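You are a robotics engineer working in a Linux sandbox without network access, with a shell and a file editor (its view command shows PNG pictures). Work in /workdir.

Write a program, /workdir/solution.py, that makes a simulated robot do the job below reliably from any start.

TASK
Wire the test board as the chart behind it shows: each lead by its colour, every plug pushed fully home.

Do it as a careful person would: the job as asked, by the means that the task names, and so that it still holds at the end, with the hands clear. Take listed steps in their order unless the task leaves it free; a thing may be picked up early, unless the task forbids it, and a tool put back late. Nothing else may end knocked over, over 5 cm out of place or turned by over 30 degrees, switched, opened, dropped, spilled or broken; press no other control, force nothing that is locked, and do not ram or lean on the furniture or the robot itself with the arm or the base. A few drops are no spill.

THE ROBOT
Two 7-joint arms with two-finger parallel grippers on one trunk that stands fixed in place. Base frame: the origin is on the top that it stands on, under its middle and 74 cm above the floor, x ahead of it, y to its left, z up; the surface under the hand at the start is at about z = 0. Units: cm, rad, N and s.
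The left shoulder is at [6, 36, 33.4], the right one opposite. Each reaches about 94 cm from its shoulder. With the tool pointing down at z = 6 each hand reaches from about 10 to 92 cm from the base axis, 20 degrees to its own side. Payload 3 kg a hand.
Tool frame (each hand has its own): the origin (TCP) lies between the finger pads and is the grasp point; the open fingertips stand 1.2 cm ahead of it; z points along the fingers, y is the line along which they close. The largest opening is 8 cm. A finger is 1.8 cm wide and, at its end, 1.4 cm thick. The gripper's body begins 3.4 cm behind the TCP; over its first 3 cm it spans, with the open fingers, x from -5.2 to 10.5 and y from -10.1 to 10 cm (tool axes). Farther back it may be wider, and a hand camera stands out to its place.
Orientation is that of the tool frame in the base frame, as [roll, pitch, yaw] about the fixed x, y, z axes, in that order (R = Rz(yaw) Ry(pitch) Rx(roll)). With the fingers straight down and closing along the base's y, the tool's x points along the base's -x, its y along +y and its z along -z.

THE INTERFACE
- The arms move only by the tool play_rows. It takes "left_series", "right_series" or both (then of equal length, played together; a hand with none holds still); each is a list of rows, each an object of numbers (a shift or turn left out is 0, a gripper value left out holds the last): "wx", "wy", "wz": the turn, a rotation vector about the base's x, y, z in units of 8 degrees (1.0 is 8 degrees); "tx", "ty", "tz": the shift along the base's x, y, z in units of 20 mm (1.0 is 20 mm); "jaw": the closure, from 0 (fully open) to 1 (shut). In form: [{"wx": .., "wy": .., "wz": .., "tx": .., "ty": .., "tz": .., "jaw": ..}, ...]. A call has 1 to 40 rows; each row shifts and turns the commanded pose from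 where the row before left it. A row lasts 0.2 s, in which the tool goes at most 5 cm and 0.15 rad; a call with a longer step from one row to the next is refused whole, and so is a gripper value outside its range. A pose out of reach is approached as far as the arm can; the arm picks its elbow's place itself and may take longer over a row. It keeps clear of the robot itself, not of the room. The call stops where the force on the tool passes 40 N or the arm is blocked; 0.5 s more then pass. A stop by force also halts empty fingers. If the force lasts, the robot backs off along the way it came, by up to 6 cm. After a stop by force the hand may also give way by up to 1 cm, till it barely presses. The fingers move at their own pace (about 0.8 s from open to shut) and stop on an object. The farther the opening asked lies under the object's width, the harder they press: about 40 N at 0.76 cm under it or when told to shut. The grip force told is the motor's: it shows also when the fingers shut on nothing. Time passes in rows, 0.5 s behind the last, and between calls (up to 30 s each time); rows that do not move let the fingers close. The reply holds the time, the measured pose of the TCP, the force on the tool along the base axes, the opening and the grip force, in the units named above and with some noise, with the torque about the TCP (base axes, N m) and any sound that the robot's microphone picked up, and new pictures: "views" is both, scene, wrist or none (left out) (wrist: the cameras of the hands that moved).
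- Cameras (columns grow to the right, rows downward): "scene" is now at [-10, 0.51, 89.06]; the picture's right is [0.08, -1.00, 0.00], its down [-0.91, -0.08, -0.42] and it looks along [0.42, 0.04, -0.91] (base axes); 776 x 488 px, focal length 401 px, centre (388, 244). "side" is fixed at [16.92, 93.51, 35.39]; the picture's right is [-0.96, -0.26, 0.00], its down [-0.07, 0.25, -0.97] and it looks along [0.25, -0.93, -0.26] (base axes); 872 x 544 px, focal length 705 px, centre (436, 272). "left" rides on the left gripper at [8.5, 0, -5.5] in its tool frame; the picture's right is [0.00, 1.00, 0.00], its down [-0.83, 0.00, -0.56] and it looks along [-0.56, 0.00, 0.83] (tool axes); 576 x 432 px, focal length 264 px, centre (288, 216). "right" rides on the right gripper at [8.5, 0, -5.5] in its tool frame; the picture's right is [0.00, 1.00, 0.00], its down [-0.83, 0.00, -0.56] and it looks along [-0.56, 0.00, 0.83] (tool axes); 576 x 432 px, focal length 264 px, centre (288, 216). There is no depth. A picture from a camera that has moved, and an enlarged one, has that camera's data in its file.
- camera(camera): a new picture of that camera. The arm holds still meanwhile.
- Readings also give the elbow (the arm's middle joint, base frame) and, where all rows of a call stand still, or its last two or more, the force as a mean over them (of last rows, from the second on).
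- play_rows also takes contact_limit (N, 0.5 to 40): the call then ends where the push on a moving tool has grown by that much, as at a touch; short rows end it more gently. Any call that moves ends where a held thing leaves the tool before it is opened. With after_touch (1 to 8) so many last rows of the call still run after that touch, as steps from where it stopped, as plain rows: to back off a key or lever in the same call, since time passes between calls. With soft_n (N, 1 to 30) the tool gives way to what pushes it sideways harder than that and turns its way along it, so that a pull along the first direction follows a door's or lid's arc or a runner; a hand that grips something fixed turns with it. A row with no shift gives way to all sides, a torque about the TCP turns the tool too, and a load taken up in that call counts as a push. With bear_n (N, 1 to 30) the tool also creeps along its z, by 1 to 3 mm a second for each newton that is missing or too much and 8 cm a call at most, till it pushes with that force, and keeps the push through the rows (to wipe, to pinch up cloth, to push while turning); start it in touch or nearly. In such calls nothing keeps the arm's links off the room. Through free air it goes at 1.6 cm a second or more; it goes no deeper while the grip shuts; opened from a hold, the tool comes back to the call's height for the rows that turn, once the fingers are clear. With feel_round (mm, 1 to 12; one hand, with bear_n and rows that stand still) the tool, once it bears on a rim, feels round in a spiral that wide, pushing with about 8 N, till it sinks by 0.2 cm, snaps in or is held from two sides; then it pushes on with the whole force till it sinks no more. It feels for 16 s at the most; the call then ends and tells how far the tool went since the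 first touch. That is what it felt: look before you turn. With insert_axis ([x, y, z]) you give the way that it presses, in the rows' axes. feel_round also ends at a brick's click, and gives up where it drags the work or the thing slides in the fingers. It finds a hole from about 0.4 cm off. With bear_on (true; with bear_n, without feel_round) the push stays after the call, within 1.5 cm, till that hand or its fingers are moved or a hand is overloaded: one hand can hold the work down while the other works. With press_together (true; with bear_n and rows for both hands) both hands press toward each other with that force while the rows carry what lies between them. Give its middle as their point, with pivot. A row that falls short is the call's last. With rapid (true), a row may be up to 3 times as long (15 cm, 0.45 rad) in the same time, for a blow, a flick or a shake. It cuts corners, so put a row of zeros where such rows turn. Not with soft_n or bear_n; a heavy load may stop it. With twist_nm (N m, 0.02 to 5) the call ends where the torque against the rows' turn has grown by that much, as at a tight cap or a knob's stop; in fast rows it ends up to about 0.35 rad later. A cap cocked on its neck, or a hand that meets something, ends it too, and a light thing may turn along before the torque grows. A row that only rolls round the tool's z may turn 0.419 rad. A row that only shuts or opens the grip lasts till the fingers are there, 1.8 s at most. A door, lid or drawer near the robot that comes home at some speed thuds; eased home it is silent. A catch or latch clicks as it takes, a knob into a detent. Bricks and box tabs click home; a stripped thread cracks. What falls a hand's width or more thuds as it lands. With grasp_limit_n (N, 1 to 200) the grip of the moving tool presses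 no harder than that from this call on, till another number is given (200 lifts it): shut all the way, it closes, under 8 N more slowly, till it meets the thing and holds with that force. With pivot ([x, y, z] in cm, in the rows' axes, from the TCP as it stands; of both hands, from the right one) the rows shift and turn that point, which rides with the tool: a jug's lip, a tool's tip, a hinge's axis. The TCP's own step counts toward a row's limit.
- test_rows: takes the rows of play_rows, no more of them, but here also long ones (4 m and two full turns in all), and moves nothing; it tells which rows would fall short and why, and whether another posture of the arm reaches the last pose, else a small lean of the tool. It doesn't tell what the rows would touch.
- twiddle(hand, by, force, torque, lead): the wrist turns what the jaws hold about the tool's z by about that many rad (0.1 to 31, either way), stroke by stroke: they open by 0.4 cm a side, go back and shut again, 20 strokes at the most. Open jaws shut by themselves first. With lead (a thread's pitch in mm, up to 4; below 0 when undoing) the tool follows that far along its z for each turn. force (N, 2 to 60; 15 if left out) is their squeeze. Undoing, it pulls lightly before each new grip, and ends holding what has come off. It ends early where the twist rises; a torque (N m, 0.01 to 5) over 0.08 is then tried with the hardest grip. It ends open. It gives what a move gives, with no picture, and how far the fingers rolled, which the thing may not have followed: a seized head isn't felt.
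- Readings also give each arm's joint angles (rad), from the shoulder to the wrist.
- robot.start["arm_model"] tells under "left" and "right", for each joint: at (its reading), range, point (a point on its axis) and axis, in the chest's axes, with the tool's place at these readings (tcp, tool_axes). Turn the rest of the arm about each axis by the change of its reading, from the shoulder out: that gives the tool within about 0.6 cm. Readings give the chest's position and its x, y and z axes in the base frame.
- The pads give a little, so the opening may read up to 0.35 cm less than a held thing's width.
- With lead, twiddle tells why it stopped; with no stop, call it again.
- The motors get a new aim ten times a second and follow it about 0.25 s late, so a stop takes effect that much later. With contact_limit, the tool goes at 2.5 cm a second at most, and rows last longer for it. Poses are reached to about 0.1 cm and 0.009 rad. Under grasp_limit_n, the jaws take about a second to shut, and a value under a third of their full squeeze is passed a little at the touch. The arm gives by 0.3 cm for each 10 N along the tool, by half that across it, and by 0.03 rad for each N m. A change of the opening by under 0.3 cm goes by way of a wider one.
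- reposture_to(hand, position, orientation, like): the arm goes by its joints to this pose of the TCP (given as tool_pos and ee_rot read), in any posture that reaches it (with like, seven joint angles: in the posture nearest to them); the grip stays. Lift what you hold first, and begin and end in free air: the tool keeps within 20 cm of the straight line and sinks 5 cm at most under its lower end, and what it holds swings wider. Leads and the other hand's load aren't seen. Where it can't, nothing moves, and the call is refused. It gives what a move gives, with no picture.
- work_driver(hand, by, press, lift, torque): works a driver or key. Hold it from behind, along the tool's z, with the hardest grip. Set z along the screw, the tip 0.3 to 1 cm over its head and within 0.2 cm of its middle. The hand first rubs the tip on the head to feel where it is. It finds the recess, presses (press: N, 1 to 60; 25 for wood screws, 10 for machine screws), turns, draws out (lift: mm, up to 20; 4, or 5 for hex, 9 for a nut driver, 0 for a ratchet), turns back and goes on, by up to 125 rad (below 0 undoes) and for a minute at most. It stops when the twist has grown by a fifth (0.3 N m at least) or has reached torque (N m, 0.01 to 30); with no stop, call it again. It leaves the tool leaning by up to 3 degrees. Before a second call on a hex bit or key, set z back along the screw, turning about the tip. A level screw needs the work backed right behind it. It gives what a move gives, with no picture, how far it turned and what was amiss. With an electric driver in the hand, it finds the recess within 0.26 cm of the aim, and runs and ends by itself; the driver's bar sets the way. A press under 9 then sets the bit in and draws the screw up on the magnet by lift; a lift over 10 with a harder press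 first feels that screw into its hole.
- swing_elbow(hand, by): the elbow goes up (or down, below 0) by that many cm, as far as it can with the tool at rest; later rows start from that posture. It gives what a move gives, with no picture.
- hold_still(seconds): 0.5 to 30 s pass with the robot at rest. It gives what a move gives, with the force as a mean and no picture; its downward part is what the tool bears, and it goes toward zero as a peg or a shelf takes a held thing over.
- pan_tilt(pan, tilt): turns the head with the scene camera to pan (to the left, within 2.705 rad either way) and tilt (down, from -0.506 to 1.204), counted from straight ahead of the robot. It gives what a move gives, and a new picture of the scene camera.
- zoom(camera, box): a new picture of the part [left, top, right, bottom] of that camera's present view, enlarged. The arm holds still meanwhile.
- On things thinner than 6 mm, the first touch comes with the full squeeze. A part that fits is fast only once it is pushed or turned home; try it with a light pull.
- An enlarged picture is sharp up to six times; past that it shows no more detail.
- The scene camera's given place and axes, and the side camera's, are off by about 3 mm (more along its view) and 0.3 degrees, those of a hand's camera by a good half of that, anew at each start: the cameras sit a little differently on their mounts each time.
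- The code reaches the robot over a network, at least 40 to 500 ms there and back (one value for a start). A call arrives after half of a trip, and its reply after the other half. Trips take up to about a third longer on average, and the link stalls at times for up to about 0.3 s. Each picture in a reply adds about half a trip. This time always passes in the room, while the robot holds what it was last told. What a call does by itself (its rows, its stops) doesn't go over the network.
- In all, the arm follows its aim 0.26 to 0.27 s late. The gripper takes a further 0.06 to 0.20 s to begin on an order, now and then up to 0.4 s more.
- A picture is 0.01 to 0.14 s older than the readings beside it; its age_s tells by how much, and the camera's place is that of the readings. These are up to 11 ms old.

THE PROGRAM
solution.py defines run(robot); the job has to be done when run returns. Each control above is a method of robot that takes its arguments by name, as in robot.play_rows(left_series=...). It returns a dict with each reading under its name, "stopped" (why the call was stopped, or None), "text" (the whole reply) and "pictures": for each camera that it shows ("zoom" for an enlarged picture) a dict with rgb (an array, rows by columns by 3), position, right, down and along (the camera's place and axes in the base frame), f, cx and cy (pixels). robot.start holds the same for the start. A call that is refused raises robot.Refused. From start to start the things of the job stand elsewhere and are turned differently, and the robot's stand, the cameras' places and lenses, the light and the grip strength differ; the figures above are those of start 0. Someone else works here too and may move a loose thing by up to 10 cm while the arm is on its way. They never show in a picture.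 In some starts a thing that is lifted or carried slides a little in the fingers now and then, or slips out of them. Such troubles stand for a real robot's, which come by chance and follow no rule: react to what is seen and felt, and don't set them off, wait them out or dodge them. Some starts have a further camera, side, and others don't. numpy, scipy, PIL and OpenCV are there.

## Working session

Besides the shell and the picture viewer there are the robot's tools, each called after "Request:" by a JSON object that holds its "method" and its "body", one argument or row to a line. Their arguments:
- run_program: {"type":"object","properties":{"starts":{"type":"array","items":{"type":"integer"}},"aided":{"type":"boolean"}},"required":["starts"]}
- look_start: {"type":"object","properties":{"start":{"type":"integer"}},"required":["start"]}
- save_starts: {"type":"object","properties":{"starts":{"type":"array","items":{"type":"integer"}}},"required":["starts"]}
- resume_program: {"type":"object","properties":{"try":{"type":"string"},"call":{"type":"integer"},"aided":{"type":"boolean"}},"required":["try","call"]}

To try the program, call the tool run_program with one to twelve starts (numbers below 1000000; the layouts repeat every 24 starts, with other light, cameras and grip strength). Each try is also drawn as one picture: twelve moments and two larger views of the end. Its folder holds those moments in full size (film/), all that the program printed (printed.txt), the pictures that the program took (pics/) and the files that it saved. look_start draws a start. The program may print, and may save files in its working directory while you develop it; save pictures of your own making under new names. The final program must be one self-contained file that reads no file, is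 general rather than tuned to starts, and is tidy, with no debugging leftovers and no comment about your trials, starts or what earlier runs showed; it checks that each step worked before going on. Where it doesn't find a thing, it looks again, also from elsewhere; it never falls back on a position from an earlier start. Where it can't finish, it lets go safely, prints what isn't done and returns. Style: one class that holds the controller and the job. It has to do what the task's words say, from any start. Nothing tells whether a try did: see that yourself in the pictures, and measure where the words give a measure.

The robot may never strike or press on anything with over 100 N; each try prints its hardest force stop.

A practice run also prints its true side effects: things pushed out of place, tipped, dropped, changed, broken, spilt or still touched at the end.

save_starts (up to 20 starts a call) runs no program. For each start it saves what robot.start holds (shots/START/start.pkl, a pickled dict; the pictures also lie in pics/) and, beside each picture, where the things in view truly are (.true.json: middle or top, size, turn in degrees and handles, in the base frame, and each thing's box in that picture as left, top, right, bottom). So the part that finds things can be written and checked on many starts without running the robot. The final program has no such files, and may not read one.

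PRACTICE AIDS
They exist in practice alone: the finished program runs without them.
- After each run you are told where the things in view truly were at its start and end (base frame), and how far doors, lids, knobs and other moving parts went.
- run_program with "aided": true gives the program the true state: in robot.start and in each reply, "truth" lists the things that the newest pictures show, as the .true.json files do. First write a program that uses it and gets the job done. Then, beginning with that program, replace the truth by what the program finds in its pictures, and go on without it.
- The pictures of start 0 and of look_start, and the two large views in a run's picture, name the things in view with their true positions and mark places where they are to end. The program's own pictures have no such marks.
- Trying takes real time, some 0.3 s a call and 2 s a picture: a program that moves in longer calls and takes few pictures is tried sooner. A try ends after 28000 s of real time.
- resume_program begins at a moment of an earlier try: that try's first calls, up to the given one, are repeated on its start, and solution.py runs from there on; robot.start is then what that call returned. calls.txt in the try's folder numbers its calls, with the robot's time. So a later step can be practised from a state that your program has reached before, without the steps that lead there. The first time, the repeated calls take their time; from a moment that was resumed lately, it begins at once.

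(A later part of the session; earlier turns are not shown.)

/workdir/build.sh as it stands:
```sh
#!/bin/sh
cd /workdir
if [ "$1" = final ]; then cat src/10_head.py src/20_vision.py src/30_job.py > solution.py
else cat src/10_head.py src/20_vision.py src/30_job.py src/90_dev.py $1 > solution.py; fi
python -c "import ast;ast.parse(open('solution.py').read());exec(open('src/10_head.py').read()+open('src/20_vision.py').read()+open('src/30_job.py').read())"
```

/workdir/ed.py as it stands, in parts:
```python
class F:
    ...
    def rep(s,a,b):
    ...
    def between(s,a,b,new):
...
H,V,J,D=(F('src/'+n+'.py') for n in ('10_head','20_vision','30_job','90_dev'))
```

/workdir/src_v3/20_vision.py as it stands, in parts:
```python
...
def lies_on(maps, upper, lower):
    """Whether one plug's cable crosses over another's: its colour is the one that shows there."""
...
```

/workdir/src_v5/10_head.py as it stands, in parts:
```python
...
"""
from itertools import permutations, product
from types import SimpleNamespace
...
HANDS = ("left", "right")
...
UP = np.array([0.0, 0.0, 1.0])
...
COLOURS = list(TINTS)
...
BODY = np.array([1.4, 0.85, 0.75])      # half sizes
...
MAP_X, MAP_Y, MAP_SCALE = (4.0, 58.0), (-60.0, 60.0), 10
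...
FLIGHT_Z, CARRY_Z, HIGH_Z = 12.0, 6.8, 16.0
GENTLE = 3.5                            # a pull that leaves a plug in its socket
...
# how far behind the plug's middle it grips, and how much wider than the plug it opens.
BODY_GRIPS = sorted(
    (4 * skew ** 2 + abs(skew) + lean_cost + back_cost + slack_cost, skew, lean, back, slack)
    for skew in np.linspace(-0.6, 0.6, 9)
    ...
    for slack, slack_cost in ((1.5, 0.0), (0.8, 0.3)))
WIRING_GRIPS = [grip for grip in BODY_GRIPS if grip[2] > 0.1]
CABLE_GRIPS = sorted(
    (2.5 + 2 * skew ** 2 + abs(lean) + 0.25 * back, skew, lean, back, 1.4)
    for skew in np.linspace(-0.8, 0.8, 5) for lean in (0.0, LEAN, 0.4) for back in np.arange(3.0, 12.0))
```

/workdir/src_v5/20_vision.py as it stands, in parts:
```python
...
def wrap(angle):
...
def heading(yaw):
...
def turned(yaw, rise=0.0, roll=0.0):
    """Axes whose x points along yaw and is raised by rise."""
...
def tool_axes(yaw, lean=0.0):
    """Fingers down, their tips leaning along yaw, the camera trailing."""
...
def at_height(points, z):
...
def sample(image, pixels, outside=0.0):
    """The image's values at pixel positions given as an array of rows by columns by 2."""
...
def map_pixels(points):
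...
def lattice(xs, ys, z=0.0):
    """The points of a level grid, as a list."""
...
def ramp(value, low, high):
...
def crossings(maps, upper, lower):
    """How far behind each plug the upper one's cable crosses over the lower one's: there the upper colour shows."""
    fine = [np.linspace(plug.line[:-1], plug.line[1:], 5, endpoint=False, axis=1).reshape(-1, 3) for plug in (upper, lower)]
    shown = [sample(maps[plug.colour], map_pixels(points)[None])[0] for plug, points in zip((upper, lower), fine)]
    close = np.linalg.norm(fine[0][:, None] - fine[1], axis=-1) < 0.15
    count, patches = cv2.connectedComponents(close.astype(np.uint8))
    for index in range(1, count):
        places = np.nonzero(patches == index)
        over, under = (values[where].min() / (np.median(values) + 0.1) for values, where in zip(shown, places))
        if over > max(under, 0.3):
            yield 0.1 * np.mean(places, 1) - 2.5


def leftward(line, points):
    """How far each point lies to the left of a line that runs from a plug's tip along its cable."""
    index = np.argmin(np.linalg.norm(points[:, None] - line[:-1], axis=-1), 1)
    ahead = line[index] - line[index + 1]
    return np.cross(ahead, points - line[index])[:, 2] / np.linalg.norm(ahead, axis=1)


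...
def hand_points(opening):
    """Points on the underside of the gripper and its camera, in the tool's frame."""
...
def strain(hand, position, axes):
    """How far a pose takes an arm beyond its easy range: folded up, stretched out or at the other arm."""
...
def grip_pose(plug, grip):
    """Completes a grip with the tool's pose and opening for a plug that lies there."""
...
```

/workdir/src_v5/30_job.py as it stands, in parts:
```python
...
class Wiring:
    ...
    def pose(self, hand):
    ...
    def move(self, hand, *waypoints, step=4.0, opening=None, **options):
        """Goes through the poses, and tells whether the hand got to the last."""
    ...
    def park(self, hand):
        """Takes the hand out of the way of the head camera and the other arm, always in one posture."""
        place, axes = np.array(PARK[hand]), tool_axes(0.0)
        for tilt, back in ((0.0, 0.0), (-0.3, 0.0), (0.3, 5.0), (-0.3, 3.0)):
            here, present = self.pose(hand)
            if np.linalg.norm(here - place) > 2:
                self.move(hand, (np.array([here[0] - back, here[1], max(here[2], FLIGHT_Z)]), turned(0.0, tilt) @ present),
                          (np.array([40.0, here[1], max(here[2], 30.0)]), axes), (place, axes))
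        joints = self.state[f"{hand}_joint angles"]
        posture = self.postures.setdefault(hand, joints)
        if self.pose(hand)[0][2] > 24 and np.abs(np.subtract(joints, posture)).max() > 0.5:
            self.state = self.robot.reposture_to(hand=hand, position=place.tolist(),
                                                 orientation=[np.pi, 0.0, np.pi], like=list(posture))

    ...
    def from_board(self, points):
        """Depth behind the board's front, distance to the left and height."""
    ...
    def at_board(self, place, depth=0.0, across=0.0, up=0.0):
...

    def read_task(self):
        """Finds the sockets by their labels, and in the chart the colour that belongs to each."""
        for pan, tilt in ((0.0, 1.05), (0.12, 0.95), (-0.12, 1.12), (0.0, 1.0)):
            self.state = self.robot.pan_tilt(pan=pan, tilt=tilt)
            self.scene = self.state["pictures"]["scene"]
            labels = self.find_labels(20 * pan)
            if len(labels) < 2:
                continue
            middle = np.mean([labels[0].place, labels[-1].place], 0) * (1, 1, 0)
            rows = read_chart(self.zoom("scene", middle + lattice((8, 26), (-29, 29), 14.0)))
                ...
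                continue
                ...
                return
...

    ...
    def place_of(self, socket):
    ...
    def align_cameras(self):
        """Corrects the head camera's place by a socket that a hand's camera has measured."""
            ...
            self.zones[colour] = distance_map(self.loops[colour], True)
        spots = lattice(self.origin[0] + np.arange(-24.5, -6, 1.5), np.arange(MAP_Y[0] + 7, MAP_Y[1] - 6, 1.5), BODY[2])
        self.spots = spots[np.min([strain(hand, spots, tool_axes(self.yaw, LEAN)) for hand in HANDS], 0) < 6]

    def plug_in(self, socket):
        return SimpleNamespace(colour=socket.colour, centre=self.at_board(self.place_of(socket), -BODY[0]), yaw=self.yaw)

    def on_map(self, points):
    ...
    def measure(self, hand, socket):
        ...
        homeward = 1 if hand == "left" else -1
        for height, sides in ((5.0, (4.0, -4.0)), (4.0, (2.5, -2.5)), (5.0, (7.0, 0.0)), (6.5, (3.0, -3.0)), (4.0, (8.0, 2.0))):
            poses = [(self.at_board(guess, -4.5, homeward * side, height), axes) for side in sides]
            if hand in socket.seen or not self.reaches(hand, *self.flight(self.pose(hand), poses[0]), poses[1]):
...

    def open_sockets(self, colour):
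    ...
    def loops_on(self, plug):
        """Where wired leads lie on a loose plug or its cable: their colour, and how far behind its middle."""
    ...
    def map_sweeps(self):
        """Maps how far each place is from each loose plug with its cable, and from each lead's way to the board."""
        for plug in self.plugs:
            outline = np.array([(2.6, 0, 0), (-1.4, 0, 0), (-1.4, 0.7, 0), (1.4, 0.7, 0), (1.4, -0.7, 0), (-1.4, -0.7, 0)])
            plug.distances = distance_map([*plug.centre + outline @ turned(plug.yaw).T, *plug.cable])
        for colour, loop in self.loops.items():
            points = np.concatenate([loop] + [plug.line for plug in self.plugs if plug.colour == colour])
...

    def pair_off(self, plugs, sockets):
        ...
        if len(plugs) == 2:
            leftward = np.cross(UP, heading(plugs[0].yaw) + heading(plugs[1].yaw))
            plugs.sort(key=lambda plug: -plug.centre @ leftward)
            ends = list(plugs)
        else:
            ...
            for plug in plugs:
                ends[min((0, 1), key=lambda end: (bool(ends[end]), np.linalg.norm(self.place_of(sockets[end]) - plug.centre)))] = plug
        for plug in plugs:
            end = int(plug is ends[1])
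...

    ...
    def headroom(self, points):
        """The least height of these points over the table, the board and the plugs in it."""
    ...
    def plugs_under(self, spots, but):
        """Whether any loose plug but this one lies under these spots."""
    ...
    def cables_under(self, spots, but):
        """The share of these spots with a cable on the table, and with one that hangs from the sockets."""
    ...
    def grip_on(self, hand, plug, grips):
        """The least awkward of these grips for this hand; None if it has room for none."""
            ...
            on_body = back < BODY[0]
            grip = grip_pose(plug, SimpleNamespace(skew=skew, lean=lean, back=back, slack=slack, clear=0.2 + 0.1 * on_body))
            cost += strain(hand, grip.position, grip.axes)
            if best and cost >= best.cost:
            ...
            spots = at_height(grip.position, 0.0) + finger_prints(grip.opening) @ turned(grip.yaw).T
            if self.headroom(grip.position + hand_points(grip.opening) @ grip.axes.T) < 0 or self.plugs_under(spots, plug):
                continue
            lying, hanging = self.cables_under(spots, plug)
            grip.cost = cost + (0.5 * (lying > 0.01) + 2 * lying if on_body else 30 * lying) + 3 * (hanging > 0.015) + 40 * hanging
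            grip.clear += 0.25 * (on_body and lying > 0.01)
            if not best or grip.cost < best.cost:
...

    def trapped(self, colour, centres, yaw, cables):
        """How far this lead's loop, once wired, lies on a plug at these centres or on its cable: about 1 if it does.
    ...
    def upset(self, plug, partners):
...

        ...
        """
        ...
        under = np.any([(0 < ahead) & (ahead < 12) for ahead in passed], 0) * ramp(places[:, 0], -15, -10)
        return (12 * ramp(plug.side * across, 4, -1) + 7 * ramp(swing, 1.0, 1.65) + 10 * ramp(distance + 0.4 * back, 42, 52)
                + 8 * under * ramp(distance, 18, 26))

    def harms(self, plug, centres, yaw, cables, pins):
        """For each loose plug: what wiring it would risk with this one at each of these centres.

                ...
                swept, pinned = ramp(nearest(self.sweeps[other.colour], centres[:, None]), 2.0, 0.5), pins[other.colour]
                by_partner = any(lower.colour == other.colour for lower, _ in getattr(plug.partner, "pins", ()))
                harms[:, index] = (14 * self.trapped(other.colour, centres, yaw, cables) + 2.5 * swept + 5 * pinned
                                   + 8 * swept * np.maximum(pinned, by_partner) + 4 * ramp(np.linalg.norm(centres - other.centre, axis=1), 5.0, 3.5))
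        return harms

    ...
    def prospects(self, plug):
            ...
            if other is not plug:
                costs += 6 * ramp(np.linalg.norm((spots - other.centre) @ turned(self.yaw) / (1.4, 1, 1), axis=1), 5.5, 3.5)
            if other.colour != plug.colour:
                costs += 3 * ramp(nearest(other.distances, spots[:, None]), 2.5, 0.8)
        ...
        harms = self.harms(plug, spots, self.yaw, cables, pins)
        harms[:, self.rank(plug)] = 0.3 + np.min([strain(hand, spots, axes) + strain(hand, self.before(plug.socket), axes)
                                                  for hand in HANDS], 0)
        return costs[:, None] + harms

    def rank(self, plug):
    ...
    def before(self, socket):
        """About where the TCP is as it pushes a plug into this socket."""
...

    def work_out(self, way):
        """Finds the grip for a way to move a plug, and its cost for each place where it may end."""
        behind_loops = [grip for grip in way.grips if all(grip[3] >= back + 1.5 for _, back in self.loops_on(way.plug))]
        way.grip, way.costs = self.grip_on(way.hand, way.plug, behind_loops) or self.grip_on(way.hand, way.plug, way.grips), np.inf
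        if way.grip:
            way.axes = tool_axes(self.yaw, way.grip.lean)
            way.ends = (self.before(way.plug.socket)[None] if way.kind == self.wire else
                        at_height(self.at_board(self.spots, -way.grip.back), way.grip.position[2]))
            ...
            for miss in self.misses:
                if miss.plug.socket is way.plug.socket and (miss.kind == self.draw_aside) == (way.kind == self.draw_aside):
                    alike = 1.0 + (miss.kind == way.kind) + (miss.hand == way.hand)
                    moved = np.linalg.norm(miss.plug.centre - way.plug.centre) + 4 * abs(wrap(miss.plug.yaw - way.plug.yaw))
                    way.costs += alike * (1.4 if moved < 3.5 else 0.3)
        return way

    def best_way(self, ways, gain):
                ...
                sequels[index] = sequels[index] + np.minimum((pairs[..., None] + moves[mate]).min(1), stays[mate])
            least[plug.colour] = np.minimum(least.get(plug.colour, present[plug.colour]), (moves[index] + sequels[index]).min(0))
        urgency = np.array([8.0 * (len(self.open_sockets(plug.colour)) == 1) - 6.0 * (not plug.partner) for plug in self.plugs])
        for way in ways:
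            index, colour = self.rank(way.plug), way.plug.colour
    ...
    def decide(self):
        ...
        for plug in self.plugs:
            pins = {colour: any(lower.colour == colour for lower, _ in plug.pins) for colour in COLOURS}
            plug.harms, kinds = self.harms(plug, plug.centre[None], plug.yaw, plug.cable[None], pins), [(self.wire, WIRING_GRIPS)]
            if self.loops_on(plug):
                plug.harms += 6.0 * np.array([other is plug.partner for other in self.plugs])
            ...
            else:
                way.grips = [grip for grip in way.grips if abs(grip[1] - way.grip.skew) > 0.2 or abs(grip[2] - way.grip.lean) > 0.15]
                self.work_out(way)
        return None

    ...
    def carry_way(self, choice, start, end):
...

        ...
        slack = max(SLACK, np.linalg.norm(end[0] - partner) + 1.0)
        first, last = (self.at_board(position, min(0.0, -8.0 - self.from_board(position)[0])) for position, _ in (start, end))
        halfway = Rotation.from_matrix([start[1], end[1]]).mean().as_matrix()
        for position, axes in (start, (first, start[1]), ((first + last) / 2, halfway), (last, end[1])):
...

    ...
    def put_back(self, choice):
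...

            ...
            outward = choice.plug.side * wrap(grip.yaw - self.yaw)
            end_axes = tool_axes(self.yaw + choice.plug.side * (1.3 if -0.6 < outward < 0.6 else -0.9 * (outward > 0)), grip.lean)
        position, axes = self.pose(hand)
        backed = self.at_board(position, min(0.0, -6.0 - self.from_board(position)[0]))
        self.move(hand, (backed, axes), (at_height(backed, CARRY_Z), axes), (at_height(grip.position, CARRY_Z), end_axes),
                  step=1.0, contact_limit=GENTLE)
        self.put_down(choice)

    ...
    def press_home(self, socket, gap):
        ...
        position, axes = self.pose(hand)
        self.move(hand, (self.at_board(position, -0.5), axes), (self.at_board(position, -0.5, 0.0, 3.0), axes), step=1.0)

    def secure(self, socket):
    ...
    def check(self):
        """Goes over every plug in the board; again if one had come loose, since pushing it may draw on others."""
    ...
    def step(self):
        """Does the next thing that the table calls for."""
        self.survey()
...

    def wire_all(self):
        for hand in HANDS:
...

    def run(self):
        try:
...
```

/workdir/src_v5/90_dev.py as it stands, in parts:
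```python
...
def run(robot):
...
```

```bash
cd /workdir && cat ed.py && cat > /tmp/e1.py <<'EOF'
from ed import *
V.rep('''    fine = [np.linspace(plug.line[:-1], plug.line[1:], 5, endpoint=False, axis=1).reshape(-1, 3) for plug in (upper, lower)]
    shown = [sample(maps[plug.colour], map_pixels(points)[None])[0] for plug, points in zip((upper, lower), fine)]
''','''    plugs = upper, lower
    fine = [np.linspace(plug.line[:-1], plug.line[1:], 5, endpoint=False, axis=1).reshape(-1, 3) for plug in plugs]
    shown = [sample(maps[plug.colour], map_pixels(points)[None])[0] for plug, points in zip(plugs, fine)]
''')
J.rep('''                self.move(hand, (np.array([here[0] - back, here[1], max(here[2], FLIGHT_Z)]), turned(0.0, tilt) @ present),
                          (np.array([40.0, here[1], max(here[2], 30.0)]), axes), (place, axes))
''','''                risen = np.array([here[0] - back, here[1], max(here[2], FLIGHT_Z)])
                level = np.array([place[0], here[1], max(here[2], 30.0)])
                self.move(hand, (risen, turned(0.0, tilt) @ present), (level, axes), (place, axes))
''')
J.rep('''        spots = lattice(self.origin[0] + np.arange(-24.5, -6, 1.5), np.arange(MAP_Y[0] + 7, MAP_Y[1] - 6, 1.5), BODY[2])
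''','''        xs, ys = self.origin[0] + np.arange(-24.5, -6, 1.5), np.arange(MAP_Y[0] + 7, MAP_Y[1] - 6, 1.5)
        spots = lattice(xs, ys, BODY[2])
''')
J.rep('''        return SimpleNamespace(colour=socket.colour, centre=self.at_board(self.place_of(socket), -BODY[0]), yaw=self.yaw)
''','''        """A plug as it sits in this socket."""
        centre = self.at_board(self.place_of(socket), -BODY[0])
        return SimpleNamespace(colour=socket.colour, centre=centre, yaw=self.yaw, pins=[])
''')
J.rep('''        for height, sides in ((5.0, (4.0, -4.0)), (4.0, (2.5, -2.5)), (5.0, (7.0, 0.0)), (6.5, (3.0, -3.0)), (4.0, (8.0, 2.0))):
''','''        for height, *sides in ((5.0, 4.0, -4.0), (4.0, 2.5, -2.5), (5.0, 7.0, 0.0), (6.5, 3.0, -3.0), (4.0, 8.0, 2.0)):
''')
J.rep('''        for plug in self.plugs:
            outline = np.array([(2.6, 0, 0), (-1.4, 0, 0), (-1.4, 0.7, 0), (1.4, 0.7, 0), (1.4, -0.7, 0), (-1.4, -0.7, 0)])
''','''        outline = np.array([(2.6, 0, 0), (-1.4, 0, 0), (-1.4, 0.7, 0), (1.4, 0.7, 0), (1.4, -0.7, 0), (-1.4, -0.7, 0)])
        for plug in self.plugs:
''')
J.rep('''            leftward = np.cross(UP, heading(plugs[0].yaw) + heading(plugs[1].yaw))
            plugs.sort(key=lambda plug: -plug.centre @ leftward)
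''','''            left = np.cross(UP, heading(plugs[0].yaw) + heading(plugs[1].yaw))
            plugs.sort(key=lambda plug: -plug.centre @ left)
''')
J.rep('''                ends[min((0, 1), key=lambda end: (bool(ends[end]), np.linalg.norm(self.place_of(sockets[end]) - plug.centre)))] = plug
''','''                distances = [np.linalg.norm(self.place_of(socket) - plug.centre) for socket in sockets]
                ends[min((0, 1), key=lambda end: (bool(ends[end]), distances[end]))] = plug
''')
J.rep('''            grip = grip_pose(plug, SimpleNamespace(skew=skew, lean=lean, back=back, slack=slack, clear=0.2 + 0.1 * on_body))
''','''            grip = SimpleNamespace(skew=skew, lean=lean, back=back, slack=slack, clear=0.2 + 0.1 * on_body)
            grip_pose(plug, grip)
''')
J.rep('''            if self.headroom(grip.position + hand_points(grip.opening) @ grip.axes.T) < 0 or self.plugs_under(spots, plug):
                continue
            lying, hanging = self.cables_under(spots, plug)
            grip.cost = cost + (0.5 * (lying > 0.01) + 2 * lying if on_body else 30 * lying) + 3 * (hanging > 0.015) + 40 * hanging
''','''            underside = grip.position + hand_points(grip.opening) @ grip.axes.T
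            if self.headroom(underside) < 0 or self.plugs_under(spots, plug):
                continue
            lying, hanging = self.cables_under(spots, plug)
            cost += 0.5 * (lying > 0.01) + 2 * lying if on_body else 30 * lying
            grip.cost = cost + 3 * (hanging > 0.015) + 40 * hanging
''')
J.rep('''        return (12 * ramp(plug.side * across, 4, -1) + 7 * ramp(swing, 1.0, 1.65) + 10 * ramp(distance + 0.4 * back, 42, 52)
                + 8 * under * ramp(distance, 18, 26))
''','''        return (12 * ramp(plug.side * across, 4, -1) + 7 * ramp(swing, 1.0, 1.65)
                + 10 * ramp(distance + 0.4 * back, 42, 52) + 8 * under * ramp(distance, 18, 26))
''')
J.rep('''                by_partner = any(lower.colour == other.colour for lower, _ in getattr(plug.partner, "pins", ()))
                harms[:, index] = (14 * self.trapped(other.colour, centres, yaw, cables) + 2.5 * swept + 5 * pinned
                                   + 8 * swept * np.maximum(pinned, by_partner) + 4 * ramp(np.linalg.norm(centres - other.centre, axis=1), 5.0, 3.5))
''','''                by_partner = bool(plug.partner) and lies_on(plug.partner, other.colour)
                crowded = ramp(np.linalg.norm(centres - other.centre, axis=1), 5.0, 3.5)
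                harms[:, index] = (14 * self.trapped(other.colour, centres, yaw, cables) + 2.5 * swept + 5 * pinned
                                   + 8 * swept * np.maximum(pinned, by_partner) + 4 * crowded)
''')
V.rep('''def leftward(line, points):''','''def lies_on(plug, colour):
    """Whether a plug's cable crosses over the lead of this colour."""
    return any(lower.colour == colour for lower, _ in plug.pins)


def leftward(line, points):''')
J.rep('''                costs += 6 * ramp(np.linalg.norm((spots - other.centre) @ turned(self.yaw) / (1.4, 1, 1), axis=1), 5.5, 3.5)
''','''                apart = (spots - other.centre) @ turned(self.yaw) / (1.4, 1, 1)
                costs += 6 * ramp(np.linalg.norm(apart, axis=1), 5.5, 3.5)
''')
J.rep('''        harms[:, self.rank(plug)] = 0.3 + np.min([strain(hand, spots, axes) + strain(hand, self.before(plug.socket), axes)
                                                  for hand in HANDS], 0)
''','''        strains = [strain(hand, spots, axes) + strain(hand, self.before(plug.socket), axes) for hand in HANDS]
        harms[:, self.rank(plug)] = 0.3 + np.min(strains, 0)
''')
J.rep('''        behind_loops = [grip for grip in way.grips if all(grip[3] >= back + 1.5 for _, back in self.loops_on(way.plug))]
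        way.grip, way.costs = self.grip_on(way.hand, way.plug, behind_loops) or self.grip_on(way.hand, way.plug, way.grips), np.inf
''','''        behind_loops = [grip for grip in way.grips
                        if all(grip.back >= back + 1.5 for _, back in self.loops_on(way.plug))]
        way.grip = self.grip_on(way.hand, way.plug, behind_loops) or self.grip_on(way.hand, way.plug, way.grips)
        way.costs = np.inf
''')
J.rep('''                if miss.plug.socket is way.plug.socket and (miss.kind == self.draw_aside) == (way.kind == self.draw_aside):
                    alike = 1.0 + (miss.kind == way.kind) + (miss.hand == way.hand)
                    moved = np.linalg.norm(miss.plug.centre - way.plug.centre) + 4 * abs(wrap(miss.plug.yaw - way.plug.yaw))
                    way.costs += alike * (1.4 if moved < 3.5 else 0.3)
        return way
''','''                way.costs += self.warning(miss, way)
        return way
''')
J.rep('''    def work_out(self, way):''','''    def warning(self, miss, way):
        """What a failed move counts against one like it: much while the plug still lies as it did."""
        same_hold = (miss.kind == self.draw_aside) == (way.kind == self.draw_aside)
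        if miss.plug.socket is not way.plug.socket or not same_hold:
            return 0.0
        moved = np.linalg.norm(miss.plug.centre - way.plug.centre) + 4 * abs(wrap(miss.plug.yaw - way.plug.yaw))
        return (1.0 + (miss.kind == way.kind) + (miss.hand == way.hand)) * (1.4 if moved < 3.5 else 0.3)

    def work_out(self, way):''')
J.rep('''            least[plug.colour] = np.minimum(least.get(plug.colour, present[plug.colour]), (moves[index] + sequels[index]).min(0))
        urgency = np.array([8.0 * (len(self.open_sockets(plug.colour)) == 1) - 6.0 * (not plug.partner) for plug in self.plugs])
''','''            moved = (moves[index] + sequels[index]).min(0)
            least[plug.colour] = np.minimum(least.get(plug.colour, present[plug.colour]), moved)
        urgency = np.array([8.0 * (len(self.open_sockets(plug.colour)) == 1) - 6.0 * (not plug.partner)
                            for plug in self.plugs])
''')
J.rep('''            pins = {colour: any(lower.colour == colour for lower, _ in plug.pins) for colour in COLOURS}
            plug.harms, kinds = self.harms(plug, plug.centre[None], plug.yaw, plug.cable[None], pins), [(self.wire, WIRING_GRIPS)]
''','''            pins = {colour: lies_on(plug, colour) for colour in COLOURS}
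            plug.harms = self.harms(plug, plug.centre[None], plug.yaw, plug.cable[None], pins)
            kinds = [(self.wire, WIRING_GRIPS)]
''')
J.rep('''                way.grips = [grip for grip in way.grips if abs(grip[1] - way.grip.skew) > 0.2 or abs(grip[2] - way.grip.lean) > 0.15]
''','''                way.grips = [grip for grip in way.grips
                             if abs(grip.skew - way.grip.skew) > 0.2 or abs(grip.lean - way.grip.lean) > 0.15]
''')
J.rep('''        first, last = (self.at_board(position, min(0.0, -8.0 - self.from_board(position)[0])) for position, _ in (start, end))
''','''        first, last = self.backed_off(start[0], 8.0), self.backed_off(end[0], 8.0)
''')
J.rep('''    def read_task(self):''','''    def backed_off(self, place, distance):
        """The nearest place that is at least so far in front of the board."""
        return self.at_board(place, min(0.0, -distance - self.from_board(place)[0]))

    def read_task(self):''')
J.rep('''            end_axes = tool_axes(self.yaw + choice.plug.side * (1.3 if -0.6 < outward < 0.6 else -0.9 * (outward > 0)), grip.lean)
        position, axes = self.pose(hand)
        backed = self.at_board(position, min(0.0, -6.0 - self.from_board(position)[0]))
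        self.move(hand, (backed, axes), (at_height(backed, CARRY_Z), axes), (at_height(grip.position, CARRY_Z), end_axes),
                  step=1.0, contact_limit=GENTLE)
''','''            anew = 1.3 if abs(outward) < 0.6 else -0.9 * (outward > 0)
            end_axes = tool_axes(self.yaw + choice.plug.side * anew, grip.lean)
        position, axes = self.pose(hand)
        backed = self.backed_off(position, 6.0)
        self.move(hand, (backed, axes), (at_height(backed, CARRY_Z), axes),
                  (at_height(grip.position, CARRY_Z), end_axes), step=1.0, contact_limit=GENTLE)
''')
J.rep('''        self.move(hand, (self.at_board(position, -0.5), axes), (self.at_board(position, -0.5, 0.0, 3.0), axes), step=1.0)
''','''        backed = self.at_board(position, -0.5)
        self.move(hand, (backed, axes), (backed + 3 * UP, axes), step=1.0)
''')
H.rep('''from itertools import''','''from collections import namedtuple
from itertools import''')
H.rep('''BODY_GRIPS = sorted(
    (4 * skew ** 2 + abs(skew) + lean_cost + back_cost + slack_cost, skew, lean, back, slack)''','''Grip = namedtuple("Grip", "cost skew lean back slack")
BODY_GRIPS = sorted(
    Grip(4 * skew ** 2 + abs(skew) + lean_cost + back_cost + slack_cost, skew, lean, back, slack)''')
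H.rep('''if grip[2] > 0.1]''','''if grip.lean > 0.1]''')
H.rep('''    (2.5 + 2 * skew ** 2 + abs(lean) + 0.25 * back, skew, lean, back, 1.4)''','''    Grip(2.5 + 2 * skew ** 2 + abs(lean) + 0.25 * back, skew, lean, back, 1.4)''')
EOF
PYTHONPATH=. python /tmp/e1.py && ./build.sh && awk 'length>120{print FILENAME": "FNR": "length}' src/10_head.py src/20_vision.py src/30_job.py; cat why.py
```

```text
class F:
    def __init__(s,p): s.p=p; s.s=open(p).read()
    def rep(s,a,b):
        assert s.s.count(a)==1,(s.s.count(a),a); s.s=s.s.replace(a,b); s.w()
    def between(s,a,b,new):
        i=s.s.index(a); s.s=s.s[:i]+new+s.s[s.s.index(b,i):]; s.w()
    def w(s): open(s.p,'w').write(s.s)
H,V,J,D=(F('src/'+n+'.py') for n in ('10_head','20_vision','30_job','90_dev'))
# planner costs at a survey: python why.py run call
from off import *
import time
w=at(sys.argv[1],int(sys.argv[2]))
w.reaches=lambda *a:True; w.pose=lambda h:(np.array(PARK[h]),tool_axes(0.))
keep={}
bw=w.best_way
def spy(ways,gain):
    keep['ways']=ways; return bw(ways,gain)
w.best_way=spy
t=time.time(); c=w.decide(); print('time',time.time()-t)
nm=lambda p:p.colour[0]+('L' if p.side>0 else 'R')
print('targets',[nm(p) for p in w.plugs])
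if __import__("os").environ.get("P"):
  for p in w.plugs: print(nm(p),p.centre[:2],round(np.degrees(p.yaw)),{k[0]:round(v,1) for k,v in p.covers},'harms',p.harms[0])
print("over",sorted(a[0]+"/"+b[0] for a,b in w.over))
for y in sorted((y for y in keep["ways"] if y.grip),key=lambda y:y.cost)[:int(__import__("os").environ.get("N",4))]:
    g=y.grip
    if g: print(nm(y.plug),y.kind.__name__,y.hand[0],f'g{g.cost:.1f} sk{g.skew:.2f} ln{g.lean} bk{g.back} min{np.min(y.costs):.1f} total {y.cost:.1f}',y.end[0][:2].round())
```

```bash
cd /workdir && cat > /tmp/e2.py <<'EOF'
from ed import *
J.between('''    def wire_all(self):''','''    def run(self):''','''    def all_wired(self):
        return all(socket.wired_by for socket in self.sockets)

    def wire_all(self):
        for hand in HANDS:
            self.park(hand)
        self.read_task()
        self.align_cameras()
        stalls = 0
        for _ in range(45):
            try:
                if self.all_wired():
                    self.check()
                    if self.all_wired():
                        return
                else:
                    stalls = 0 if self.step() else stalls + 1
            except (RuntimeError, self.robot.Refused) as setback:
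                print(f"Trying again: {setback}.")
            if stalls == 2:
                break
        self.check()

''')
J.rep('''        """Does the next thing that the table calls for."""''','''        """Does the next thing that the table calls for; False if it finds nothing that it can do."""''')
EOF
PYTHONPATH=. python /tmp/e2.py && ./build.sh && N=3 python why.py runs/023_87 $(ls runs/023_87/state_* | head -1 | sed 's/.*state_//; s/.pkl//') 2>&1 | tail -8; ls runs/023_87 | head -30; head -c 600 runs/023_87/log.txt
```

```text
Traceback (most recent call last):
  File "/workdir/why.py", line 4, in <module>
    w=at(sys.argv[1],int(sys.argv[2]))
                         ~~~~~~~~^^^
IndexError: list index out of rangels: cannot access 'runs/023_87/state_*': No such file or directory
ls: cannot access 'runs/023_87': No such file or directory
head: cannot open 'runs/023_87/log.txt' for reading: No such file or directory
```

```bash
cd /workdir && ls runs | tail -8; cat off.py
```

```text
022_start70
022_start87
023_start39
023_start56
023_start62
023_start68
023_start70
023_start87
# offline Wiring at a survey of a run
from showfit import *
exec(open('src/10_head.py').read()+open('src/20_vision.py').read()+open('src/30_job.py').read())
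np.set_printoptions(precision=2,suppress=True,linewidth=200)
REL=[('green',23),('blue',14.5),('green',6.6),('yellow',3.3),('blue',0),('white',-3.3),('red',-6.6),('yellow',-14.5),('white',-23),('red',-31.5)]
def at(run,call,y0=None,open_=()):
    w=Wiring.__new__(Wiring); import os,pickle
    st=sorted(f for f in glob.glob(run+'/state_*.pkl') if int(f[-7:-4])<=call)
    if st: vars(w).update(pickle.load(open(st[-1],'rb'))); w.sweeps={}
    else:
        w.scene_shift=np.zeros(3); w.zones={}; w.loops={}; w.sweeps={}; w.misses=[]; w.shifted=[]; w.doubtful=False
        w.scene=load(sorted(glob.glob(run+'/pics/*_scene.png'))[-1][:-4]); w.shades={'scene':table_shade(w.scene)}
        w.lay_out([(c,np.array([46.07,y0+y,7])) for c,y in REL]); w.measure=lambda h,s:w.place_of(s); w.align_cameras()
        for i,s in enumerate(w.sockets): s.wired_by=None if i in open_ else 'left'
    Z=zooms(run); ks=[k for k in Z if k<=call and load(Z[k])['position'][2]>60][-2:]
    pics=[load(Z[k]) for k in ks]
    for p in pics: p['position']=p['position']+w.scene_shift
    w.read_table([(p,p['rgb'].shape[0]) for p in pics],table_shade(w.scene))
    return w
```

```bash
cd /workdir && for s in 87 56; do grep -e "\] plugs" -e "\] >" runs/023_start$s/log.txt | head -6 | cut -c1-110; for c in $(grep "\] plugs" runs/023_start$s/log.txt | head -3 | sed 's/\[//; s/\].*//'); do N=1 python why.py runs/023_start$s $c 2>&1 | tail -1; done; done
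```

```text
[16] plugs r(41,-15,-16) r(38,-25,-18) y(27,1,-28|g11) y(23,-8,-30) g(28,20,14) g(28,10,12|y15) b(38,34,-21) b
[17] > shift gR(28,10) l -13.8 ->(20,-4) sk0.00 ln-0.25 bk0.35 sl1.5 cl0.55 g1.0
[32] plugs r(41,-15,-16) r(38,-25,-18) y(27,1,-25) y(23,-8,-30) g(28,20,31) g(22,-3,-26|y14y14) b(38,34,-21) b
[33] > shift yL(27,1) r 6.5 ->(28,13) sk0.00 ln0.21 bk0.35 sl1.5 cl0.30 g0.0
[49] plugs r(41,-15,-16) r(38,-25,-18) y(28,13,4) y(23,-8,-40) g(28,20,30) g(22,-3,-32|y12) b(38,34,-21) b(34,
[50] > shift rL(41,-15) l 4.1 ->(29,-17) sk0.00 ln0.31 bk0.35 sl1.5 cl0.30 g0.2
gR shift l g1.0 sk0.00 ln-0.25 bk0.35 min-29.0 total -13.8 [20. -4.]
yL shift r g0.0 sk0.00 ln0.21 bk0.35 min0.0 total 6.5 [28. 13.]
rL shift l g0.2 sk0.00 ln0.31 bk0.35 min0.2 total 4.1 [ 29. -17.]
[16] plugs r(38,-30,-14|y16) r(35,-40,-16) y(33,-12,31) y(39,-21,30|r11) g(33,22,8) g(34,12,6) b(36,30,27|g16)
[17] > shift rL(38,-30) l -21.5 ->(29,-22) sk0.00 ln0.21 bk0.35 sl1.5 cl0.30 g0.0
[32] plugs r(29,-22,9|y10) r(35,-40,-19) y(33,-12,28) y(36,-22,22) g(33,22,8) g(34,12,6) b(36,30,27|g16) b(40,
[33] > shift yL(33,-12) l 3.0 ->(20,-11) sk0.00 ln0.21 bk0.35 sl1.5 cl0.55 g0.6
[49] plugs r(29,-22,17|y14y14) r(35,-40,-20) y(20,-11,46) y(35,-22,19) g(33,22,8) g(34,12,6) b(36,30,27|g16) b
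[50] > wire wL(41,-3) l 0.2 sk0.00 ln0.31 bk0.35 sl1.5 cl0.30 g0.2
rL shift l g0.0 sk0.00 ln0.21 bk0.35 min-30.0 total -21.5 [ 29. -22.]
yL shift l g0.6 sk0.00 ln0.21 bk0.35 min0.6 total 3.0 [ 20. -11.]
wL wire l g0.2 sk0.00 ln0.31 bk0.35 min0.2 total 0.2 [43.  2.]
```

Request:
{"method": "run_program", "body": {
  "starts": [98,99,101,102,105,106,112,114]
}}

```text
start 98: the program ran to its end; ended at 1375 s after 507 calls; force stops 0; side effects: none; picture: runs/024_start98/film.png
truly, at the start (base frame, cm): green lead middle [20.6, 1.3, 0.3]; green plug middle [27.7, 10.8, 0.8], turned -63.0 degrees; green plug middle [32.5, 1.6, 0.8], turned -63.0 degrees; yellow lead middle [20.8, -13.3, 0.3]; yellow plug middle [31.4, -7.9, 0.8], turned -89.0 degrees; yellow plug middle [31.6, -18.3, 0.8], turned -89.0 degrees; blue lead middle [26.1, 17.1, 0.3]; blue plug middle [34.3, 25.2, 0.8], turned -67.0 degrees; blue plug middle [38.4, 15.6, 0.8], turned -67.0 degrees; white lead middle [30.4, 4.2, 0.4]; white plug middle [40.7, 10.3, 0.8], turned -88.0 degrees; white plug middle [41.2, -0.1, 0.8], turned -88.0 degrees; red lead middle [28.0, -29.1, 0.3]; red plug middle [39.5, -31.2, 0.8], turned -127.0 degrees; red plug middle [33.3, -39.5, 0.8], turned -127.0 degrees; wiring chart middle [63.7, 5.6, 13.3], turned -91.0 degrees
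truly, at the end (base frame, cm): green lead middle [33.6, 19.6, 2.3]; green plug middle [43.7, 28.0, 4.1], turned -90.0 degrees; green plug middle [43.8, 11.6, 4.0], turned -90.0 degrees; yellow lead middle [33.7, -0.5, 2.0]; yellow plug middle [43.7, 8.2, 4.0], turned -89.0 degrees; yellow plug middle [43.7, -9.5, 4.0], turned -90.0 degrees; blue lead middle [33.5, 13.3, 1.9]; blue plug middle [43.7, 19.5, 4.0], turned -90.0 degrees; blue plug middle [43.7, 5.1, 4.0], turned -93.0 degrees; white lead middle [34.0, -8.3, 2.2]; white plug middle [43.7, 1.7, 4.0], turned -90.0 degrees; white plug middle [43.7, -18.0, 4.0], turned -90.0 degrees; red lead middle [35.0, -14.3, 1.8]; red plug middle [43.5, -1.7, 4.0], turned -86.0 degrees; red plug middle [43.6, -26.5, 4.0], turned -90.0 degrees
Trying again: the yellow plug slipped out of the fingers.
Trying again: the white plug is no longer where it was.
Trying again: the green plug slipped out of the fingers.
calls 507 time 1375.3 wired 10

start 99: the program ran to its end; ended at 748 s after 336 calls; force stops 0; side effects: none; picture: runs/024_start99/film.png
truly, at the start (base frame, cm): green lead middle [25.8, 17.0, 0.4]; green plug middle [37.4, 22.2, 0.8], turned -86.0 degrees; green plug middle [35.6, 11.1, 0.9], turned -94.0 degrees; yellow lead middle [27.5, -8.8, 0.3]; yellow plug middle [39.4, -9.4, 0.8], turned -119.0 degrees; yellow plug middle [34.3, -18.5, 0.8], turned -119.0 degrees; blue lead middle [26.3, 32.4, 0.3]; blue plug middle [33.8, 41.6, 0.8], turned -65.0 degrees; blue plug middle [38.2, 32.2, 0.8], turned -65.0 degrees; white lead middle [29.3, 6.6, 0.3]; white plug middle [41.2, 5.8, 0.8], turned -120.0 degrees; white plug middle [36.0, -3.2, 0.8], turned -120.0 degrees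; red lead middle [31.9, -32.3, 0.3]; red plug middle [41.8, -26.1, 0.8], turned -84.0 degrees; red plug middle [42.9, -36.5, 0.8], turned -84.0 degrees; wiring chart middle [63.0, 2.1, 13.3], turned -90.0 degrees
truly, at the end (base frame, cm): green lead middle [33.6, 19.8, 2.0]; green plug middle [43.7, 28.0, 4.0], turned -89.0 degrees; green plug middle [43.7, 11.7, 4.0], turned -91.0 degrees; yellow lead middle [33.8, -0.5, 1.9]; yellow plug middle [43.7, 8.4, 4.0], turned -92.0 degrees; yellow plug middle [43.7, -9.5, 4.0], turned -90.0 degrees; blue lead middle [33.5, 12.2, 2.1]; blue plug middle [43.7, 19.5, 4.1], turned -90.0 degrees; blue plug middle [43.7, 5.0, 4.0], turned -90.0 degrees; white lead middle [34.0, -8.5, 1.9]; white plug middle [43.6, 1.6, 4.0], turned -86.0 degrees; white plug middle [43.7, -18.0, 4.0], turned -91.0 degrees; red lead middle [34.9, -13.9, 2.6]; red plug middle [43.6, -1.6, 4.0], turned -90.0 degrees; red plug middle [43.6, -26.5, 4.0], turned -90.0 degrees
calls 336 time 747.8 wired 10

start 101: the program ran to its end; ended at 786 s after 320 calls; force stops 0; side effects: none; picture: runs/024_start101/film.png
truly, at the start (base frame, cm): green lead middle [19.9, 16.8, 0.3]; green plug middle [31.4, 19.7, 0.8], turned -102.0 degrees; green plug middle [29.2, 9.5, 0.8], turned -102.0 degrees; yellow lead middle [23.4, -11.1, 0.3]; yellow plug middle [35.0, -13.7, 0.8], turned -129.0 degrees; yellow plug middle [28.5, -21.9, 0.8], turned -129.0 degrees; blue lead middle [30.1, 39.7, 0.3]; blue plug middle [41.4, 43.1, 0.8], turned -99.0 degrees; blue plug middle [39.8, 32.8, 0.8], turned -99.0 degrees; white lead middle [23.4, 4.6, 0.3]; white plug middle [35.5, 3.8, 0.8], turned -122.0 degrees; white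 plug middle [30.0, -5.0, 0.8], turned -122.0 degrees; red lead middle [30.9, -30.1, 0.3]; red plug middle [42.1, -26.6, 0.8], turned -99.0 degrees; red plug middle [40.5, -36.8, 0.8], turned -99.0 degrees; wiring chart middle [61.9, -1.4, 13.3], turned -88.0 degrees
truly, at the end (base frame, cm): green lead middle [33.6, 20.0, 1.9]; green plug middle [43.7, 28.0, 4.0], turned -90.0 degrees; green plug middle [43.7, 11.7, 4.0], turned -92.0 degrees; yellow lead middle [33.7, -0.6, 2.0]; yellow plug middle [43.7, 8.3, 4.0], turned -90.0 degrees; yellow plug middle [43.7, -9.5, 4.0], turned -90.0 degrees; blue lead middle [33.5, 12.1, 2.0]; blue plug middle [43.7, 19.5, 4.0], turned -89.0 degrees; blue plug middle [43.7, 4.9, 4.0], turned -89.0 degrees; white lead middle [34.1, -8.2, 1.9]; white plug middle [43.7, 1.8, 4.0], turned -92.0 degrees; white plug middle [43.7, -18.0, 4.1], turned -90.0 degrees; red lead middle [34.9, -14.0, 2.5]; red plug middle [43.6, -1.6, 4.0], turned -90.0 degrees; red plug middle [43.6, -26.5, 4.0], turned -89.0 degrees
calls 320 time 785.8 wired 10

start 102: the program ran to its end; ended at 1095 s after 401 calls; force stops 0; side effects: none; picture: runs/024_start102/film.png
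truly, at the start (base frame, cm): green lead middle [18.8, 12.1, 0.4]; green plug middle [30.2, 11.3, 0.8], turned -120.0 degrees; green plug middle [25.9, 2.3, 0.8], turned -121.0 degrees; yellow lead middle [25.6, 0.5, 0.4]; yellow plug middle [37.4, 0.6, 0.8], turned -112.0 degrees; yellow plug middle [33.0, -8.8, 0.8], turned -115.0 degrees; blue lead middle [29.1, 25.5, 0.3]; blue plug middle [40.3, 29.5, 0.8], turned -96.0 degrees; blue plug middle [39.2, 19.1, 0.8], turned -96.0 degrees; white lead middle [24.5, 2.0, 0.3]; white plug middle [34.5, 9.5, 0.8], turned -78.0 degrees; white plug middle [35.7, -3.4, 0.8], turned -93.0 degrees; red lead middle [29.0, -19.9, 0.3]; red plug middle [40.5, -22.3, 0.8], turned -128.0 degrees; red plug middle [34.1, -30.5, 0.8], turned -128.0 degrees; wiring chart middle [62.2, -2.9, 13.3], turned -93.0 degrees
truly, at the end (base frame, cm): green lead middle [33.7, 19.8, 2.0]; green plug middle [43.7, 28.0, 4.1], turned -90.0 degrees; green plug middle [43.7, 11.7, 4.0], turned -91.0 degrees; yellow lead middle [33.8, -0.4, 1.8]; yellow plug middle [43.7, 8.4, 4.0], turned -93.0 degrees; yellow plug middle [43.7, -9.5, 4.0], turned -90.0 degrees; blue lead middle [33.5, 12.2, 2.0]; blue plug middle [43.7, 19.5, 4.1], turned -90.0 degrees; blue plug middle [43.7, 5.0, 4.0], turned -90.0 degrees; white lead middle [33.9, -8.5, 1.9]; white plug middle [43.6, 1.5, 4.0], turned -85.0 degrees; white plug middle [43.7, -18.0, 4.1], turned -90.0 degrees; red lead middle [34.9, -14.0, 2.6]; red plug middle [43.6, -1.6, 4.0], turned -90.0 degrees; red plug middle [43.6, -26.5, 4.0], turned -90.0 degrees
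calls 401 time 1095.0 wired 10

start 105: the program ran to its end; ended at 987 s after 403 calls; force stops 0; side effects: none; picture: runs/024_start105/film.png
truly, at the start (base frame, cm): green lead middle [29.7, 32.1, 0.5]; green plug middle [40.9, 30.3, 0.8], turned -130.0 degrees; green plug middle [35.6, 21.2, 0.8], turned -124.0 degrees; yellow lead middle [16.7, -1.7, 0.3]; yellow plug middle [27.8, 2.7, 0.8], turned -94.0 degrees; yellow plug middle [27.0, -7.6, 0.8], turned -94.0 degrees; blue lead middle [30.6, 37.4, 0.3]; blue plug middle [35.6, 48.2, 0.8], turned -51.0 degrees; blue plug middle [42.1, 40.1, 0.8], turned -51.0 degrees; white lead middle [30.5, 10.5, 0.3]; white plug middle [41.7, 14.6, 0.8], turned -96.0 degrees; white plug middle [40.6, 4.2, 0.8], turned -96.0 degrees; red lead middle [31.1, -26.3, 0.3]; red plug middle [38.4, -17.2, 0.8], turned -65.0 degrees; red plug middle [42.8, -26.6, 0.8], turned -65.0 degrees; wiring chart middle [61.9, 8.6, 13.3], turned -89.0 degrees
truly, at the end (base frame, cm): green lead middle [33.6, 29.8, 2.1]; green plug middle [43.7, 38.0, 4.0], turned -90.0 degrees; green plug middle [43.7, 21.6, 4.0], turned -90.0 degrees; yellow lead middle [33.7, 9.6, 1.9]; yellow plug middle [43.7, 18.3, 4.0], turned -90.0 degrees; yellow plug middle [43.7, 0.6, 4.0], turned -92.0 degrees; blue lead middle [33.5, 22.3, 2.0]; blue plug middle [43.7, 29.5, 4.0], turned -90.0 degrees; blue plug middle [43.7, 15.0, 4.0], turned -90.0 degrees; white lead middle [33.9, 1.7, 1.9]; white plug middle [43.6, 11.6, 4.0], turned -85.0 degrees; white plug middle [43.7, -7.9, 4.1], turned -91.0 degrees; red lead middle [35.0, -4.2, 2.0]; red plug middle [43.5, 8.3, 4.0], turned -86.0 degrees; red plug middle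 [43.6, -16.5, 4.0], turned -90.0 degrees
calls 403 time 987.4 wired 10

start 106: the program ran to its end; ended at 913 s after 395 calls; force stops 0; side effects: none; picture: runs/024_start106/film.png
truly, at the start (base frame, cm): green lead middle [29.2, 19.2, 0.3]; green plug middle [41.0, 20.5, 0.8], turned -110.0 degrees; green plug middle [37.4, 10.7, 0.8], turned -110.0 degrees; yellow lead middle [30.0, -13.0, 0.3]; yellow plug middle [41.1, -8.7, 0.8], turned -95.0 degrees; yellow plug middle [40.3, -19.0, 0.8], turned -95.0 degrees; blue lead middle [25.5, 36.2, 0.3]; blue plug middle [37.3, 38.0, 0.8], turned -107.0 degrees; blue plug middle [34.2, 28.0, 0.8], turned -107.0 degrees; white lead middle [22.3, 2.0, 0.3]; white plug middle [34.0, 4.1, 0.8], turned -106.0 degrees; white plug middle [31.2, -5.9, 0.8], turned -106.0 degrees; red lead middle [20.8, -21.2, 0.4]; red plug middle [31.4, -16.1, 0.8], turned -90.0 degrees; red plug middle [31.2, -26.5, 0.8], turned -91.0 degrees; wiring chart middle [63.2, 2.7, 13.3], turned -93.0 degrees
truly, at the end (base frame, cm): green lead middle [33.6, 19.9, 1.9]; green plug middle [43.7, 28.0, 4.0], turned -89.0 degrees; green plug middle [43.7, 11.7, 4.0], turned -91.0 degrees; yellow lead middle [33.7, -0.5, 1.8]; yellow plug middle [43.7, 8.4, 4.0], turned -91.0 degrees; yellow plug middle [43.6, -9.5, 4.0], turned -90.0 degrees; blue lead middle [33.5, 12.2, 2.1]; blue plug middle [43.7, 19.5, 4.0], turned -90.0 degrees; blue plug middle [43.7, 5.0, 4.0], turned -90.0 degrees; white lead middle [34.0, -8.2, 2.1]; white plug middle [43.7, 1.6, 4.0], turned -88.0 degrees; white plug middle [43.7, -18.0, 4.1], turned -90.0 degrees; red lead middle [34.9, -14.1, 2.4]; red plug middle [43.6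, -1.6, 4.0], turned -90.0 degrees; red plug middle [43.6, -26.5, 4.0], turned -90.0 degrees
Trying again: the blue plug slipped out of the fingers.
calls 395 time 912.8 wired 10

start 112: the program ran to its end; ended at 929 s after 399 calls; force stops 0; side effects: none; picture: runs/024_start112/film.png
truly, at the start (base frame, cm): green lead middle [17.0, 6.8, 0.3]; green plug middle [27.5, 12.3, 0.8], turned -88.0 degrees; green plug middle [27.8, 1.9, 0.8], turned -88.0 degrees; yellow lead middle [18.1, -14.0, 0.4]; yellow plug middle [28.4, -9.0, 0.8], turned -88.0 degrees; yellow plug middle [29.2, -19.3, 0.8], turned -93.0 degrees; blue lead middle [24.9, 32.0, 0.3]; blue plug middle [36.4, 34.9, 0.8], turned -102.0 degrees; blue plug middle [34.3, 24.7, 0.8], turned -102.0 degrees; white lead middle [26.9, -2.2, 0.4]; white plug middle [35.4, 5.3, 0.8], turned -71.0 degrees; white plug middle [38.9, -4.6, 0.8], turned -71.0 degrees; red lead middle [19.1, -17.8, 0.3]; red plug middle [30.1, -13.8, 0.8], turned -95.0 degrees; red plug middle [29.0, -24.2, 0.8], turned -97.0 degrees; wiring chart middle [62.1, -1.4, 13.3], turned -89.0 degrees
truly, at the end (base frame, cm): green lead middle [33.6, 20.2, 2.0]; green plug middle [43.7, 28.0, 4.0], turned -90.0 degrees; green plug middle [43.7, 11.7, 4.0], turned -94.0 degrees; yellow lead middle [33.7, -0.5, 2.1]; yellow plug middle [43.7, 8.3, 4.0], turned -90.0 degrees; yellow plug middle [43.7, -9.5, 4.0], turned -90.0 degrees; blue lead middle [33.5, 12.0, 1.9]; blue plug middle [43.7, 19.5, 4.0], turned -90.0 degrees; blue plug middle [43.7, 4.9, 4.0], turned -86.0 degrees; white lead middle [34.1, -7.6, 2.0]; white plug middle [43.7, 1.7, 4.0], turned -90.0 degrees; white plug middle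 [43.7, -18.0, 4.1], turned -90.0 degrees; red lead middle [34.9, -14.1, 2.5]; red plug middle [43.6, -1.6, 4.0], turned -90.0 degrees; red plug middle [43.6, -26.5, 4.0], turned -90.0 degrees
calls 399 time 928.8 wired 10

start 114: the program ran to its end; ended at 908 s after 339 calls; force stops 0; side effects: none; picture: runs/024_start114/film.png
truly, at the start (base frame, cm): green lead middle [24.3, 18.8, 0.4]; green plug middle [36.1, 20.6, 0.8], turned -108.0 degrees; green plug middle [32.9, 10.5, 0.8], turned -107.0 degrees; yellow lead middle [14.6, -6.7, 0.3]; yellow plug middle [25.5, -1.4, 0.8], turned -82.0 degrees; yellow plug middle [25.0, -9.3, 0.8], turned -75.0 degrees; blue lead middle [24.1, 34.1, 0.3]; blue plug middle [33.5, 41.4, 0.8], turned -78.0 degrees; blue plug middle [35.6, 31.2, 0.8], turned -78.0 degrees; white lead middle [29.6, 7.5, 0.3]; white plug middle [40.6, 11.9, 0.8], turned -95.0 degrees; white plug middle [39.9, 1.6, 0.8], turned -94.0 degrees; red lead middle [17.8, -19.1, 0.3]; red plug middle [29.3, -16.9, 0.8], turned -101.0 degrees; red plug middle [26.6, -26.7, 0.8], turned -105.0 degrees; wiring chart middle [62.4, -2.6, 13.3], turned -87.0 degrees
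truly, at the end (base frame, cm): green lead middle [33.6, 19.9, 1.9]; green plug middle [43.7, 28.0, 4.0], turned -90.0 degrees; green plug middle [43.7, 11.7, 4.0], turned -92.0 degrees; yellow lead middle [33.8, -0.5, 1.9]; yellow plug middle [43.7, 8.4, 4.0], turned -92.0 degrees; yellow plug middle [43.7, -9.5, 4.0], turned -90.0 degrees; blue lead middle [33.5, 12.2, 2.1]; blue plug middle [43.7, 19.5, 4.0], turned -90.0 degrees; blue plug middle [43.7, 5.0, 4.0], turned -90.0 degrees; white lead middle [34.0, -8.4, 1.9]; white plug middle [43.6, 1.6, 4.0], turned -86.0 degrees; white plug middle [43.7, -18.0, 4.0], turned -91.0 degrees; red lead middle [34.9, -14.0, 2.5]; red plug middle [43.6, -1.6, 4.0], turned -90.0 degrees; red plug middle [43.6, -26.5, 4.0], turned -90.0 degrees
calls 339 time 908.2 wired 10
```

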